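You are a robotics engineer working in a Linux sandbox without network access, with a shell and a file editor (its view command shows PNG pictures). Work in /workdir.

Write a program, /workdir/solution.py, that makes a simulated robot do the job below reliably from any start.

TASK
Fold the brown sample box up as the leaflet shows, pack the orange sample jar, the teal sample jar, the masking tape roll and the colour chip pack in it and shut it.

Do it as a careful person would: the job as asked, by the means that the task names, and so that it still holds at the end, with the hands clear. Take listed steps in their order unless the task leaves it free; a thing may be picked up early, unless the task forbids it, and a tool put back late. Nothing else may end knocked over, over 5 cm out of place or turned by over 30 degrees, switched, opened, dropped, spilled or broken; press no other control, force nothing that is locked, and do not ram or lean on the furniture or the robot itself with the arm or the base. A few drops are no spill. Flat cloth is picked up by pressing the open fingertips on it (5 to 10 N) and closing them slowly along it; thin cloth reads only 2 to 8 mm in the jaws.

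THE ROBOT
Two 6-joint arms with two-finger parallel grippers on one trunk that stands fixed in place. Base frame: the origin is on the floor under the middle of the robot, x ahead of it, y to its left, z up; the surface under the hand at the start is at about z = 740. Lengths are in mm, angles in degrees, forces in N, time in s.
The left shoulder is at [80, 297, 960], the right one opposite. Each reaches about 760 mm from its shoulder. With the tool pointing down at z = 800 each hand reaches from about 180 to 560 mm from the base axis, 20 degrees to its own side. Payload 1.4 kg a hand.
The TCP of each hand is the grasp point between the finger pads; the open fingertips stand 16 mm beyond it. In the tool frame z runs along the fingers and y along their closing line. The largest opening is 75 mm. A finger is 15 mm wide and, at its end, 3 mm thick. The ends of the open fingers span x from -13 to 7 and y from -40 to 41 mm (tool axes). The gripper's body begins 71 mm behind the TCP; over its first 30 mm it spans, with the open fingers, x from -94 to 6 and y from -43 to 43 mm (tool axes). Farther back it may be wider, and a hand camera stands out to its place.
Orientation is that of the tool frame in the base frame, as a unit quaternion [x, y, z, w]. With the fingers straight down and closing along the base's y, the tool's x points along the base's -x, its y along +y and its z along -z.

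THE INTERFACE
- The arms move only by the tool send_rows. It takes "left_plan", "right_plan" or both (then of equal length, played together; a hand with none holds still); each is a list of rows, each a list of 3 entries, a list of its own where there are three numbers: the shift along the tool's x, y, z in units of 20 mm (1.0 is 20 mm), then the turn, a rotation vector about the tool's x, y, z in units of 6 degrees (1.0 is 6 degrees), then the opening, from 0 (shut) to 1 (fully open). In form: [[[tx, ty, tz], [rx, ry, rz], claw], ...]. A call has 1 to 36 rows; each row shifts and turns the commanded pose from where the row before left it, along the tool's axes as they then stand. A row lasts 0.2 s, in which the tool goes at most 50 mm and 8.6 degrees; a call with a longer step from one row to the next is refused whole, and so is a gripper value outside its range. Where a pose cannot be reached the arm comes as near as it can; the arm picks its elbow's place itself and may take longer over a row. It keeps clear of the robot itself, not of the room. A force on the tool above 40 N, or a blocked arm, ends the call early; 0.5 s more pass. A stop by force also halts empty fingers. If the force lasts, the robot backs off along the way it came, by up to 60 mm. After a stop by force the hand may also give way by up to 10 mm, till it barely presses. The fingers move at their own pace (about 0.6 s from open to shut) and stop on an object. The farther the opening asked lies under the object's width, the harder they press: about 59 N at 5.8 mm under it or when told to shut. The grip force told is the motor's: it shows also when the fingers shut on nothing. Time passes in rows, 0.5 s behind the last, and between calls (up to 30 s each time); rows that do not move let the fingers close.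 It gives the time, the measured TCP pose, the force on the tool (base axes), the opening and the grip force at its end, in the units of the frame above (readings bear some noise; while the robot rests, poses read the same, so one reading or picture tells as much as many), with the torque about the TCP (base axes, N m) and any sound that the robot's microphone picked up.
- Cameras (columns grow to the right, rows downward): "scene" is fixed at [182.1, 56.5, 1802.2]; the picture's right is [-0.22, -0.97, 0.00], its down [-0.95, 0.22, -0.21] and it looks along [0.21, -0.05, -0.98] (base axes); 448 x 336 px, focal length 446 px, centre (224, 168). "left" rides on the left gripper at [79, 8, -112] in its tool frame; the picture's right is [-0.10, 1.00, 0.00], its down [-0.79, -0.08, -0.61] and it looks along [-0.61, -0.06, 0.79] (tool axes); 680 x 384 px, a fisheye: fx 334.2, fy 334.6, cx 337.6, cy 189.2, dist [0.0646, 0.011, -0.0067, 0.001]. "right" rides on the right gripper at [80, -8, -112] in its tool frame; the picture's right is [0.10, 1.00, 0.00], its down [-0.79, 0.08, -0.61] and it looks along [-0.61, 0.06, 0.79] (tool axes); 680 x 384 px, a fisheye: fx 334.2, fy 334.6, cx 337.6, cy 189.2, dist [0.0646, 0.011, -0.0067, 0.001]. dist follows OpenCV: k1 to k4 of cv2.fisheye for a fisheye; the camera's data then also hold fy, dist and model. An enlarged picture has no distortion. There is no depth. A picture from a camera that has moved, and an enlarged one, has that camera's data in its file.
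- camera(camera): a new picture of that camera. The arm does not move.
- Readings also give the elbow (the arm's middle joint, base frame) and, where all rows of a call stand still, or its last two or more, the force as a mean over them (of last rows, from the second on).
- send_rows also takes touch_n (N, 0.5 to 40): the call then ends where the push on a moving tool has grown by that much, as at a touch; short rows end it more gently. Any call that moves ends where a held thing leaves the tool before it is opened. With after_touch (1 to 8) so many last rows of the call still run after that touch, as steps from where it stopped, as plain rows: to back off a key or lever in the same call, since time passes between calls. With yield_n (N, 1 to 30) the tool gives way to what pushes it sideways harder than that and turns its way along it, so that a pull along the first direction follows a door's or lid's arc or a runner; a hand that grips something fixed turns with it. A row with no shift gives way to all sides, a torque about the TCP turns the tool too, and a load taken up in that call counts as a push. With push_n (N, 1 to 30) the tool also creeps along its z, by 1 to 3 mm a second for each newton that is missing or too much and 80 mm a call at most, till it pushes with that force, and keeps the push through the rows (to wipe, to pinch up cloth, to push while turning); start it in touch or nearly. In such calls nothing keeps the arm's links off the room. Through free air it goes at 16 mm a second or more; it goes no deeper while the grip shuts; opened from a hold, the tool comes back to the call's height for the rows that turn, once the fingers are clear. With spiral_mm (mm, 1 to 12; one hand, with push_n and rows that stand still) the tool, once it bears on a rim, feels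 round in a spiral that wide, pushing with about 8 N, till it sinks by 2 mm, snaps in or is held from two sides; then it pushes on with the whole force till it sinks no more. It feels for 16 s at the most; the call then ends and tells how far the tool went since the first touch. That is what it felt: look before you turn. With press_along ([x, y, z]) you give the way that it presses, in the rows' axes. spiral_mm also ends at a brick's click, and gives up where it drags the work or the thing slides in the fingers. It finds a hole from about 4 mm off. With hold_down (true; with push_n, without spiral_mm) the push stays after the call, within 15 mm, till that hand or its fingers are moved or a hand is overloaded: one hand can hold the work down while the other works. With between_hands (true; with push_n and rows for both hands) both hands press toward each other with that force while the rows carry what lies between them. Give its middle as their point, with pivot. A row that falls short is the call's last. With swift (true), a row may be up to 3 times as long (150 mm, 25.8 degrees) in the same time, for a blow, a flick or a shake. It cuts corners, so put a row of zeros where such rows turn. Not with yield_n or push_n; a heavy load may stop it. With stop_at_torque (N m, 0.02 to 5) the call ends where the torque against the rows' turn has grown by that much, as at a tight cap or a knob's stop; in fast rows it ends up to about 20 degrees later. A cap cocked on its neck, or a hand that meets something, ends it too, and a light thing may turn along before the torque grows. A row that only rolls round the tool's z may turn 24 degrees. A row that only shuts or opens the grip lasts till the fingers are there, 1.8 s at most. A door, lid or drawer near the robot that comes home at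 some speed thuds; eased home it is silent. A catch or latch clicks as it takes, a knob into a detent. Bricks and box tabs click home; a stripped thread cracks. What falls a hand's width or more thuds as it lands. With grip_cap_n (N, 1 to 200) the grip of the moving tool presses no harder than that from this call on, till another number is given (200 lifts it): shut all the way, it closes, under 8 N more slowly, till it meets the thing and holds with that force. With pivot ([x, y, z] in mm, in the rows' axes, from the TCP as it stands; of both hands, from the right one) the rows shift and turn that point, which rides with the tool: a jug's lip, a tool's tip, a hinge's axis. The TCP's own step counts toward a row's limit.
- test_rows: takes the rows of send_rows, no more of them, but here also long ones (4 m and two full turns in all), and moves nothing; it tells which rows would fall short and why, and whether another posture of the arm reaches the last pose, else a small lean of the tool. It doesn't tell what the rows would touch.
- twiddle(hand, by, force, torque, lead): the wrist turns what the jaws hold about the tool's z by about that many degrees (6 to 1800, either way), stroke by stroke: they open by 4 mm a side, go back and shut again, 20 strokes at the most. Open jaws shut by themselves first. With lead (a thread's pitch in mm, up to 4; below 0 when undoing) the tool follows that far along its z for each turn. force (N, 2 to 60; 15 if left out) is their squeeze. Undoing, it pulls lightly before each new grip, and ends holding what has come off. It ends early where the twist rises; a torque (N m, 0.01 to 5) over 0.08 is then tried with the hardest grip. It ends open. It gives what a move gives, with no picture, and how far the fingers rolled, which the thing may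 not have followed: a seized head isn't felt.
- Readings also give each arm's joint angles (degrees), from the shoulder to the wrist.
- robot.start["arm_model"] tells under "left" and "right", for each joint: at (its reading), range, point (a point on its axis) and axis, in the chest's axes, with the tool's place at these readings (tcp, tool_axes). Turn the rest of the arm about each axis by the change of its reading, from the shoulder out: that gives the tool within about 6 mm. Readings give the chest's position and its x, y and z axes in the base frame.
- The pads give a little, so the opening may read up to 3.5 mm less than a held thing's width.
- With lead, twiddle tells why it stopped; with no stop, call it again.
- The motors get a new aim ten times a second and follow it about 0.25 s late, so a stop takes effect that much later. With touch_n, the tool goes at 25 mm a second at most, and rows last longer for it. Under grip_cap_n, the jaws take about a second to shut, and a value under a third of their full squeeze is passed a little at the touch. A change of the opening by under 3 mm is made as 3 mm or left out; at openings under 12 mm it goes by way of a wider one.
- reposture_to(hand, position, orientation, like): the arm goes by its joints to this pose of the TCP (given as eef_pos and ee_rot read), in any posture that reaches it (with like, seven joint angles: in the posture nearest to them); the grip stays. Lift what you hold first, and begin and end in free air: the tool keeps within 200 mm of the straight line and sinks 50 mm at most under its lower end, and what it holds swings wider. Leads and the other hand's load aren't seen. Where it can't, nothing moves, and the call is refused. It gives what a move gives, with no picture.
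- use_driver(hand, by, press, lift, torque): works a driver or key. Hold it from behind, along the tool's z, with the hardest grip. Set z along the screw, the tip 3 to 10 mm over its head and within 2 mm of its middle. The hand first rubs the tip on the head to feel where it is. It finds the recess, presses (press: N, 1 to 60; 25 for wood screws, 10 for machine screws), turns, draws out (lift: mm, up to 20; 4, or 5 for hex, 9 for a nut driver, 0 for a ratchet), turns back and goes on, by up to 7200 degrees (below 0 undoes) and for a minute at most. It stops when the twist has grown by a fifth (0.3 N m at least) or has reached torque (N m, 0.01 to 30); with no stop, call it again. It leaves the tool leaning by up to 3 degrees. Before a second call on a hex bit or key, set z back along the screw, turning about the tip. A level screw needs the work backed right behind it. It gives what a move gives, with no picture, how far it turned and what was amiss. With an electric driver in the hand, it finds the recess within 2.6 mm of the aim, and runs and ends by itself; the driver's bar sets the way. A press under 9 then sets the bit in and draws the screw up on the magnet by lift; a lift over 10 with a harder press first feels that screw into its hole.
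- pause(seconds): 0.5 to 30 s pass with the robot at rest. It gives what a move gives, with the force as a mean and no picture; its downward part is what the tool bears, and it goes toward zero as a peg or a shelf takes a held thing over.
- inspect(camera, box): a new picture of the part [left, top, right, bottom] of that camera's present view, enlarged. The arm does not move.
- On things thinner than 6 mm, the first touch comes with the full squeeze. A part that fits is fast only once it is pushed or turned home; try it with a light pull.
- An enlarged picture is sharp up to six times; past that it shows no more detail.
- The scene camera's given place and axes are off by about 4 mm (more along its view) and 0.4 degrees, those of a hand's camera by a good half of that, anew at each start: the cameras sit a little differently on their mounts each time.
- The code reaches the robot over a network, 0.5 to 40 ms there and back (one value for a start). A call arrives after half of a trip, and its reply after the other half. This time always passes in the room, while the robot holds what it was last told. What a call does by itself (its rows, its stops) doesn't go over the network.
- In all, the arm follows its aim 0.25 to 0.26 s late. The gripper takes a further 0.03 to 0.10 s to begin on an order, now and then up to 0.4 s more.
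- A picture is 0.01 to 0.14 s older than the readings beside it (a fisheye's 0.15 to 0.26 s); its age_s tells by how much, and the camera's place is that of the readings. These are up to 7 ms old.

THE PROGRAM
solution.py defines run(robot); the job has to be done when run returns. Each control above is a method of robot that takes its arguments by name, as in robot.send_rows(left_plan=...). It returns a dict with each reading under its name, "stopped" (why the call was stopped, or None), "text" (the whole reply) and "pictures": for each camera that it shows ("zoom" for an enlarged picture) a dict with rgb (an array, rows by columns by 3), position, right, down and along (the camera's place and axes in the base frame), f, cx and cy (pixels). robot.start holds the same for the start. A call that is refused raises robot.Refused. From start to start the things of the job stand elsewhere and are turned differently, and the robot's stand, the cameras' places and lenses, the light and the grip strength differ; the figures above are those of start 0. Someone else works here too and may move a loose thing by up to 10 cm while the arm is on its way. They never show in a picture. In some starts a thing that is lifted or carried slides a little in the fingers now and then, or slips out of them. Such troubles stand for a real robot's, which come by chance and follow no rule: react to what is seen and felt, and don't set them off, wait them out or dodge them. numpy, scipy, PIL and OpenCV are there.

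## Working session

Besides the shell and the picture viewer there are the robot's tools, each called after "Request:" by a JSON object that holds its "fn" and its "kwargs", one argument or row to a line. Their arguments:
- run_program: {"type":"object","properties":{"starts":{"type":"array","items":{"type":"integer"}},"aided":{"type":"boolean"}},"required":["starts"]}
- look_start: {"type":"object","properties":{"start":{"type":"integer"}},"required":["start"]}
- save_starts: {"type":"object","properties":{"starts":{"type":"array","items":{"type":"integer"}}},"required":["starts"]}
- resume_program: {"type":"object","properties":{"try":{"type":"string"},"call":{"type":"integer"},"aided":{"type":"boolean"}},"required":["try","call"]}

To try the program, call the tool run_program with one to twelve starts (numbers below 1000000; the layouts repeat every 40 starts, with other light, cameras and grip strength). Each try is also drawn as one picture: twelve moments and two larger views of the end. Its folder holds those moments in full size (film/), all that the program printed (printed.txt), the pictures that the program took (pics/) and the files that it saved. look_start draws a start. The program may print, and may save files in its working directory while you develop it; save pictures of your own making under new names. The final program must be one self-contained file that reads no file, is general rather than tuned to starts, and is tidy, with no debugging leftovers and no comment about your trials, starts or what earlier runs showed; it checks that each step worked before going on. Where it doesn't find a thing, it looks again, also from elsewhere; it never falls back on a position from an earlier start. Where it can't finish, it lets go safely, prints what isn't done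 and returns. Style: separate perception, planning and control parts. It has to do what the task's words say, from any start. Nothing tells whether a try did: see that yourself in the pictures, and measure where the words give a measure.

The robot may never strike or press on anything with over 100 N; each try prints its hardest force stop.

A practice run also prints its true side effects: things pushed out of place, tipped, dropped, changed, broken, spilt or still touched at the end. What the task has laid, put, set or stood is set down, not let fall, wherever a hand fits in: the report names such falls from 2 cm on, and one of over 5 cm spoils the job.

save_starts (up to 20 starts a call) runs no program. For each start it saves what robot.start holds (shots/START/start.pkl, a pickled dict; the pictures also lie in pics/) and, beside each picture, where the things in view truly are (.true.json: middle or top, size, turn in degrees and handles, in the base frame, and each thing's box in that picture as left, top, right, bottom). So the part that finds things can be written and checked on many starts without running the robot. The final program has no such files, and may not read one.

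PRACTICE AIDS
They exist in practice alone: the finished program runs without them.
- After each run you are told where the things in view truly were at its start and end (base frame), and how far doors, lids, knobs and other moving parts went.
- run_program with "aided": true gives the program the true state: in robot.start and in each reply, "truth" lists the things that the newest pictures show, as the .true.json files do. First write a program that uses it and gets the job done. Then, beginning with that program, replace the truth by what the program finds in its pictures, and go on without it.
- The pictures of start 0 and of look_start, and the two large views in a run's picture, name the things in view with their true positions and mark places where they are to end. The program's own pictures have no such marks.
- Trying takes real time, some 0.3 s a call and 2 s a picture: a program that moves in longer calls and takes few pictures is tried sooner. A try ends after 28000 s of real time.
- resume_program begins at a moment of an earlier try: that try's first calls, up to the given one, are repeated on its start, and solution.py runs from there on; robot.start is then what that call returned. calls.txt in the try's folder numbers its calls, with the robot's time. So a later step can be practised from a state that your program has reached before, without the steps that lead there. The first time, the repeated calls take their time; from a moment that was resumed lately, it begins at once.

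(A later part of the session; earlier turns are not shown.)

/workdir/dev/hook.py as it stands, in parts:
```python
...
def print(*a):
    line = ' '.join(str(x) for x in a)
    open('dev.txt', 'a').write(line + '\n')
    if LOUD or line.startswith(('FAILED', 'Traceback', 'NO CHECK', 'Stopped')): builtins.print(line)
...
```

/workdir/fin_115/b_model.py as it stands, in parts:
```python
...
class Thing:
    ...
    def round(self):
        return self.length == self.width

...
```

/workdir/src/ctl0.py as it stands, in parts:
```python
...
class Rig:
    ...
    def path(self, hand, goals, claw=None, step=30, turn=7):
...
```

View /workdir/runs/115_start620/film.png

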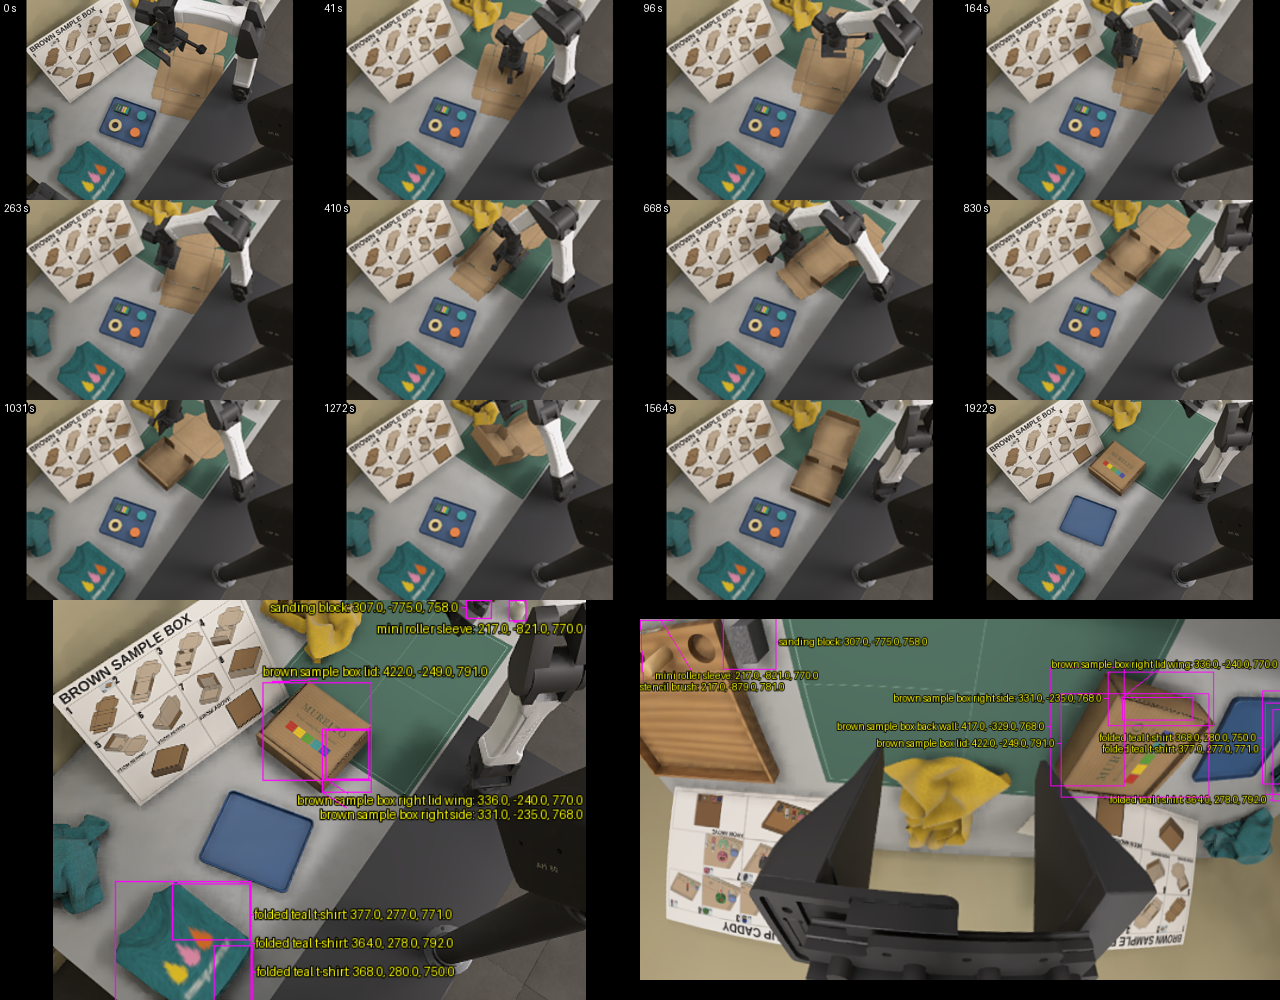

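Request:
{"fn": "run_program", "kwargs": {
  "starts": [497,531],
  "aided": false
}}

```text
start 497: the program ran to its end; ended at 2004 s after 966 calls; force stops 1, the hardest at 51 N; side effects: none; picture: runs/116_start497/film.png
truly, at the start (base frame, mm): brown sample box middle [404.0, -114.0, 741.0], turned -171.0 degrees; orange sample jar middle [305.0, 228.0, 759.0], turned -87.0 degrees; brown sample box inside top [404.0, -115.0, 743.0], turned -171.0 degrees; teal sample jar middle [309.0, 152.0, 759.0], turned -87.0 degrees; masking tape roll middle [395.0, 231.0, 753.0], turned -177.0 degrees; colour chip pack middle [399.0, 155.0, 753.0], turned -87.0 degrees; picking tray middle [355.0, 193.0, 747.0], turned -87.0 degrees; brown sample box right front ear middle [270.0, -21.0, 741.0], turned to -0.0 degrees (shut 90.0, open 0.0); brown sample box right side middle [287.0, -132.0, 741.0], turned to -0.0 degrees (shut 90.0, open 0.0); brown sample box front wall middle [386.0, -2.0, 741.0], turned to -0.0 degrees (shut 90.0, open 0.0); brown sample box wall top middle [382.0, 28.0, 741.0], turned to 0.0 degrees (shut 90.0, open 0.0); brown sample box inner wall middle [377.0, 57.0, 741.0], turned to 0.0 degrees (shut 90.0, open 0.0); brown sample box right back ear middle [305.0, -243.0, 741.0], turned to 0.0 degrees (shut 90.0, open 0.0); folded teal t-shirt middle [364.0, 478.0, 792.0], turned -90.0 degrees; brown sample box back wall middle [422.0, -226.0, 741.0], turned to -0.0 degrees (shut 90.0, open 0.0); folded teal t-shirt middle [377.0, 477.0, 771.0], turned -89.0 degrees
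truly, at the end (base frame, mm): brown sample box middle [376.0, -87.0, 741.0], turned 173.0 degrees; orange sample jar middle [387.0, -131.0, 758.0], turned -54.0 degrees; brown sample box inside top [376.0, -89.0, 743.0], turned 173.0 degrees; teal sample jar middle [323.0, -128.0, 758.0], turned -54.0 degrees; masking tape roll middle [420.0, -65.0, 752.0], turned 157.0 degrees; colour chip pack middle [345.0, -55.0, 752.0], turned 164.0 degrees; folded teal t-shirt middle [364.0, 478.0, 792.0], turned -90.0 degrees; folded teal t-shirt middle [377.0, 477.0, 771.0], turned -89.0 degrees; folded teal t-shirt middle [368.0, 480.0, 750.0], turned -91.0 degrees; mini roller sleeve middle [217.0, -621.0, 770.0], turned 180.0 degrees; sanding block middle [307.0, -575.0, 758.0], turned -90.0 degrees; stencil brush middle [217.0, -679.0, 781.0], turned 180.0 degrees; pink tape roll middle [217.0, -746.0, 749.0], turned 180.0 degrees; picking tray middle [356.0, 192.0, 747.0], turned -87.0 degrees; wooden caddy middle [428.0, -775.0, 775.0], turned -90.0 degrees; green tape roll middle [217.0, -829.0, 749.0], turned 180.0 degrees
truly, parts that move: brown sample box right front ear turns from 90 (shut) to 0 (open) degrees: -0 at the start, -27.8 to 147.5 on the way, 89.6 at the end; brown sample box right side turns from 90 (shut) to 0 (open) degrees: -0 at the start, -0 to 148.2 on the way, 89.7 at the end; brown sample box front wall turns from 90 (shut) to 0 (open) degrees: -0 at the start, -0.3 to 90.6 on the way, 89.5 at the end; brown sample box wall top turns from 90 (shut) to 0 (open) degrees: 0 at the start, -0.3 to 91.3 on the way, 88.3 at the end; brown sample box inner wall turns from 90 (shut) to 0 (open) degrees: 0 at the start, 0 to 124.2 on the way, 90.9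 at the end; brown sample box right back ear turns from 90 (shut) to 0 (open) degrees: 0 at the start, -27.8 to 147.9 on the way, 89.6 at the end; brown sample box back wall turns from 90 (shut) to 0 (open) degrees: -0 at the start, -1.1 to 90.5 on the way, 87.7 at the end; brown sample box right lid wing turns from 90 (shut) to 0 (open) degrees: 0 at the start, 0 to 149 on the way, 88.4 at the end

start 531: the program ran to its end; ended at 2044 s after 957 calls; force stops 1, the hardest at 40 N; side effects: none; picture: runs/116_start531/film.png
truly, at the start (base frame, mm): brown sample box middle [372.0, -251.0, 741.0], turned -177.0 degrees; orange sample jar middle [351.0, 112.0, 759.0], turned -86.0 degrees; brown sample box inside top [372.0, -252.0, 743.0], turned -177.0 degrees; teal sample jar middle [357.0, 36.0, 759.0], turned -86.0 degrees; masking tape roll middle [441.0, 117.0, 753.0], turned -176.0 degrees; colour chip pack middle [447.0, 41.0, 753.0], turned -86.0 degrees; brown sample box right front ear middle [248.0, -145.0, 741.0], turned to -0.0 degrees (shut 90.0, open 0.0); picking tray middle [402.0, 78.0, 747.0], turned -86.0 degrees; brown sample box wall top middle [364.0, -108.0, 741.0], turned to -0.0 degrees (shut 90.0, open 0.0); brown sample box inner wall middle [362.0, -78.0, 741.0], turned to -0.0 degrees (shut 90.0, open 0.0); brown sample box front wall middle [365.0, -138.0, 741.0], turned to -0.0 degrees (shut 90.0, open 0.0); brown sample box right side middle [254.0, -257.0, 741.0], turned to 0.0 degrees (shut 90.0, open 0.0); folded teal t-shirt middle [414.0, 328.0, 792.0], turned -90.0 degrees; folded teal t-shirt middle [427.0, 327.0, 771.0], turned -89.0 degrees; folded teal t-shirt middle [418.0, 330.0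, 750.0], turned -91.0 degrees; brown sample box left front ear middle [483.0, -132.0, 741.0], turned to -0.0 degrees (shut 90.0, open 0.0)
truly, at the end (base frame, mm): brown sample box middle [439.0, -185.0, 741.0], turned 162.0 degrees; orange sample jar middle [439.0, -231.0, 758.0], turned -142.0 degrees; brown sample box inside top [438.0, -187.0, 743.0], turned 162.0 degrees; teal sample jar middle [388.0, -212.0, 758.0], turned 137.0 degrees; masking tape roll middle [485.0, -173.0, 752.0], turned 108.0 degrees; colour chip pack middle [412.0, -150.0, 752.0], turned 151.0 degrees; folded teal t-shirt middle [414.0, 328.0, 792.0], turned -90.0 degrees; folded teal t-shirt middle [427.0, 327.0, 771.0], turned -89.0 degrees; folded teal t-shirt middle [418.0, 330.0, 750.0], turned -91.0 degrees; mini roller sleeve middle [267.0, -771.0, 770.0], turned 180.0 degrees; sanding block middle [357.0, -725.0, 758.0], turned -90.0 degrees; stencil brush middle [267.0, -829.0, 781.0], turned 180.0 degrees; brown sample box right back ear middle [353.0, -245.0, 768.0], turned to 89.5 degrees (shut 90.0, open 0.0); brown sample box back wall middle [411.0, -268.0, 768.0], turned to 87.7 degrees (shut 90.0, open 0.0); brown sample box left back ear middle [472.0, -284.0, 768.0], turned to 89.5 degrees (shut 90.0, open 0.0); picking tray middle [402.0, 78.0, 747.0], turned -86.0 degrees
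truly, parts that move: brown sample box right front ear turns from 90 (shut) to 0 (open) degrees: -0 at the start, -19.1 to 143.4 on the way, 89.6 at the end; brown sample box wall top turns from 90 (shut) to 0 (open) degrees: -0 at the start, -0.3 to 93.5 on the way, 89.4 at the end; brown sample box inner wall turns from 90 (shut) to 0 (open) degrees: -0 at the start, -0 to 125.9 on the way, 89.9 at the end; brown sample box front wall turns from 90 (shut) to 0 (open) degrees: -0 at the start, -0.2 to 90.8 on the way, 89.5 at the end; brown sample box right side turns from 90 (shut) to 0 (open) degrees: 0 at the start, 0 to 143.1 on the way, 89.8 at the end; brown sample box left front ear turns from 90 (shut) to 0 (open) degrees: -0 at the start, -24.9 to 145.6 on the way, 89.6 at the end; brown sample box back wall turns from 90 (shut) to 0 (open) degrees: -0 at the start, -1.3 to 90.5 on the way, 87.7 at the end; brown sample box right back ear turns from 90 (shut) to 0 (open) degrees: 0 at the start, -19.1 to 151.3 on the way, 89.5 at the end
```

View /workdir/runs/116_start497/film.png

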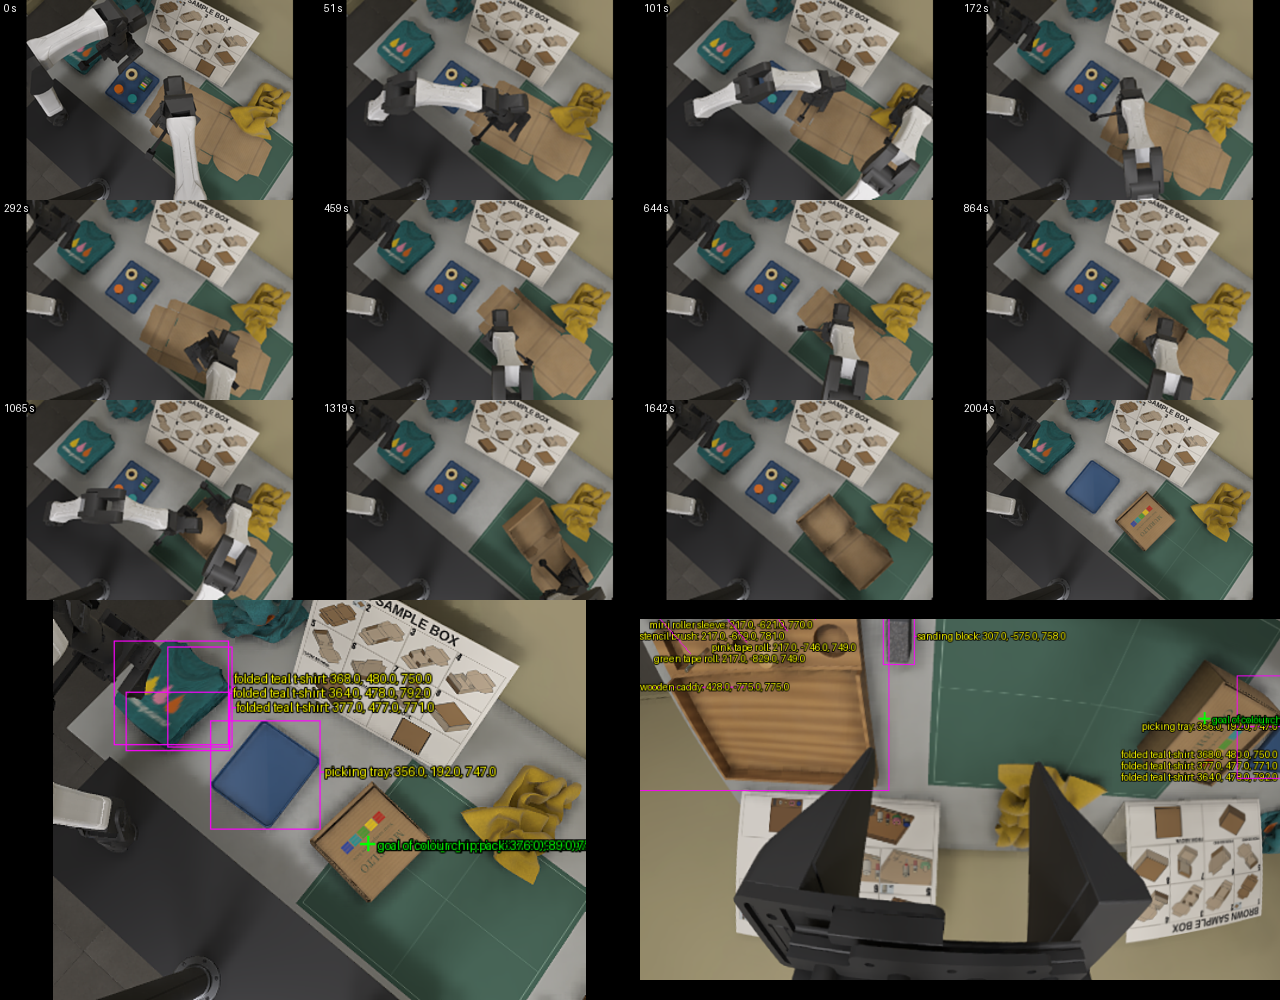

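View /workdir/runs/116_start531/film.png

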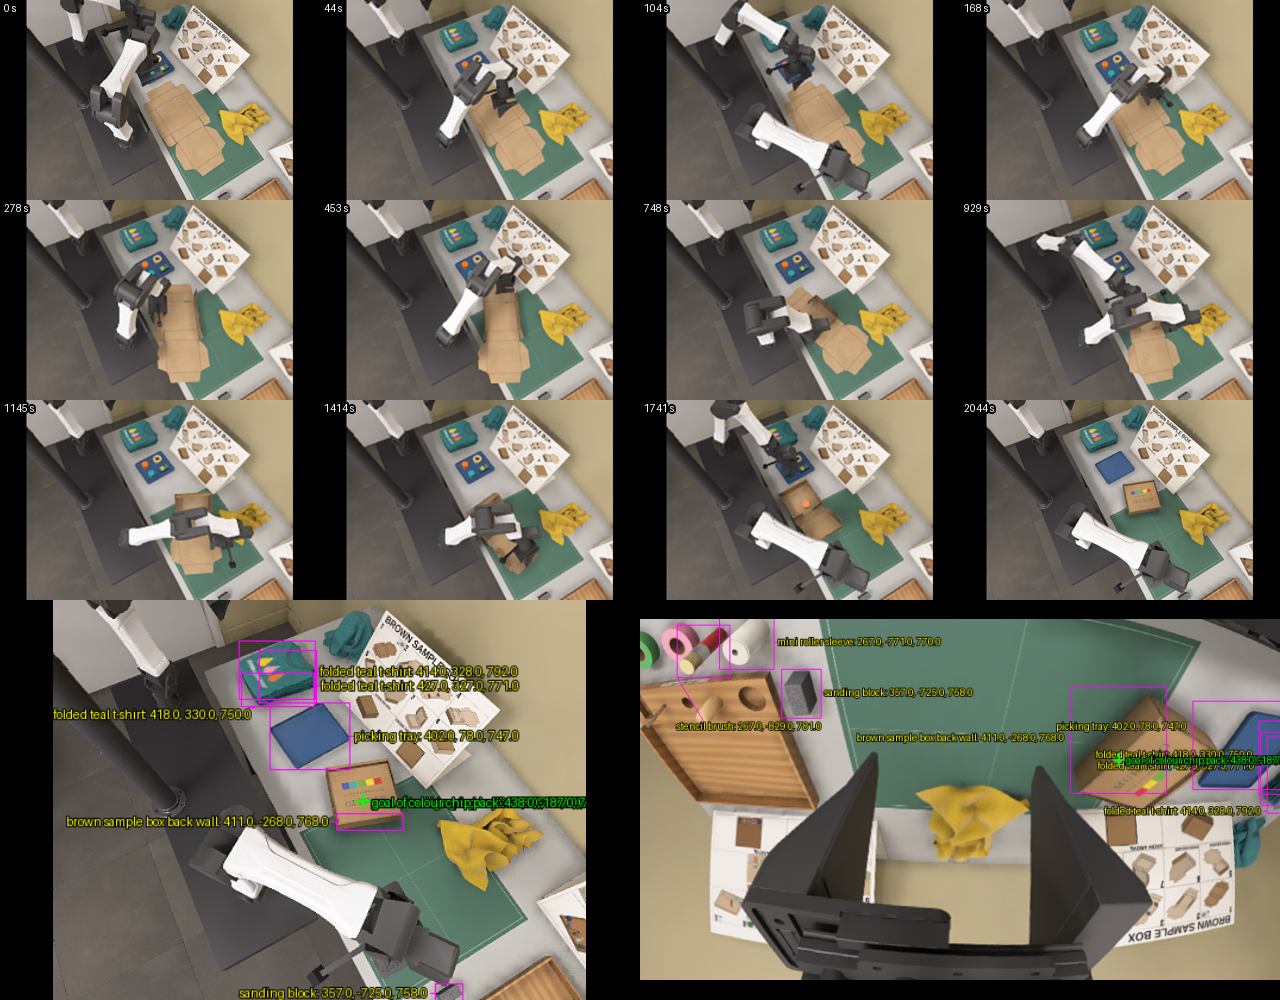

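```bash
cd /workdir; for d in runs/116_*; do echo "== $d"; cat $d/printed.txt; cmp $d/solution.py solution.py && echo same; done
```

```text
== runs/116_start497
same
== runs/116_start531
same
```

```bash
cd /workdir; for r in 112 114 115 116; do python3 - <<E
import glob,os
t=[os.path.getmtime(f) for f in glob.glob('runs/${r}_*/**/*',recursive=True)]
s='solution_${r}.py'
print('${r}',len(glob.glob('runs/${r}_*')),'span min',round((max(t)-min(t))/60,1),'since build',round((max(t)-os.path.getmtime(s))/60,1) if os.path.exists(s) else None)
E
done; ls runs | sed 's/.*start//' | sort -n | uniq | tr '\n' ' '; df -h /workdir | tail -1
```

```text
112 12 span min 29983887.0 since build 47.8
114 12 span min 29983960.1 since build 52.4
115 12 span min 29984001.4 since build 38.7
116 2 span min 29984041.1 since build None
0 1 2 3 4 5 8 11 13 15 16 17 18 19 21 26 30 33 37 40 41 43 44 46 47 48 49 50 52 54 57 60 62 63 64 65 66 67 68 69 70 71 72 74 75 76 77 78 79 80 97 117 120 121 123 124 127 128 129 130 132 137 140 157 160 163 173 174 180 183 186 188 190 193 197 198 201 202 205 206 211 215 216 218 219 221 222 224 245 247 249 250 252 255 264 269 270 274 276 281 283 288 293 297 301 304 307 311 319 320 322 326 334 336 338 340 345 352 355 361 363 365 367 370 372 377 380 384 388 393 398 401 405 409 412 414 416 420 424 427 431 435 439 440 442 444 446 448 453 455 458 465 466 474 476 483 487 490 491 497 499 501 502 503 508 510 513 520 525 531 534 537 546 549 552 557 558 612 613 614 615 616 617 618 619 620 621 622 623 2020 /dev/vda        252G   37G   46G  45% /
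```

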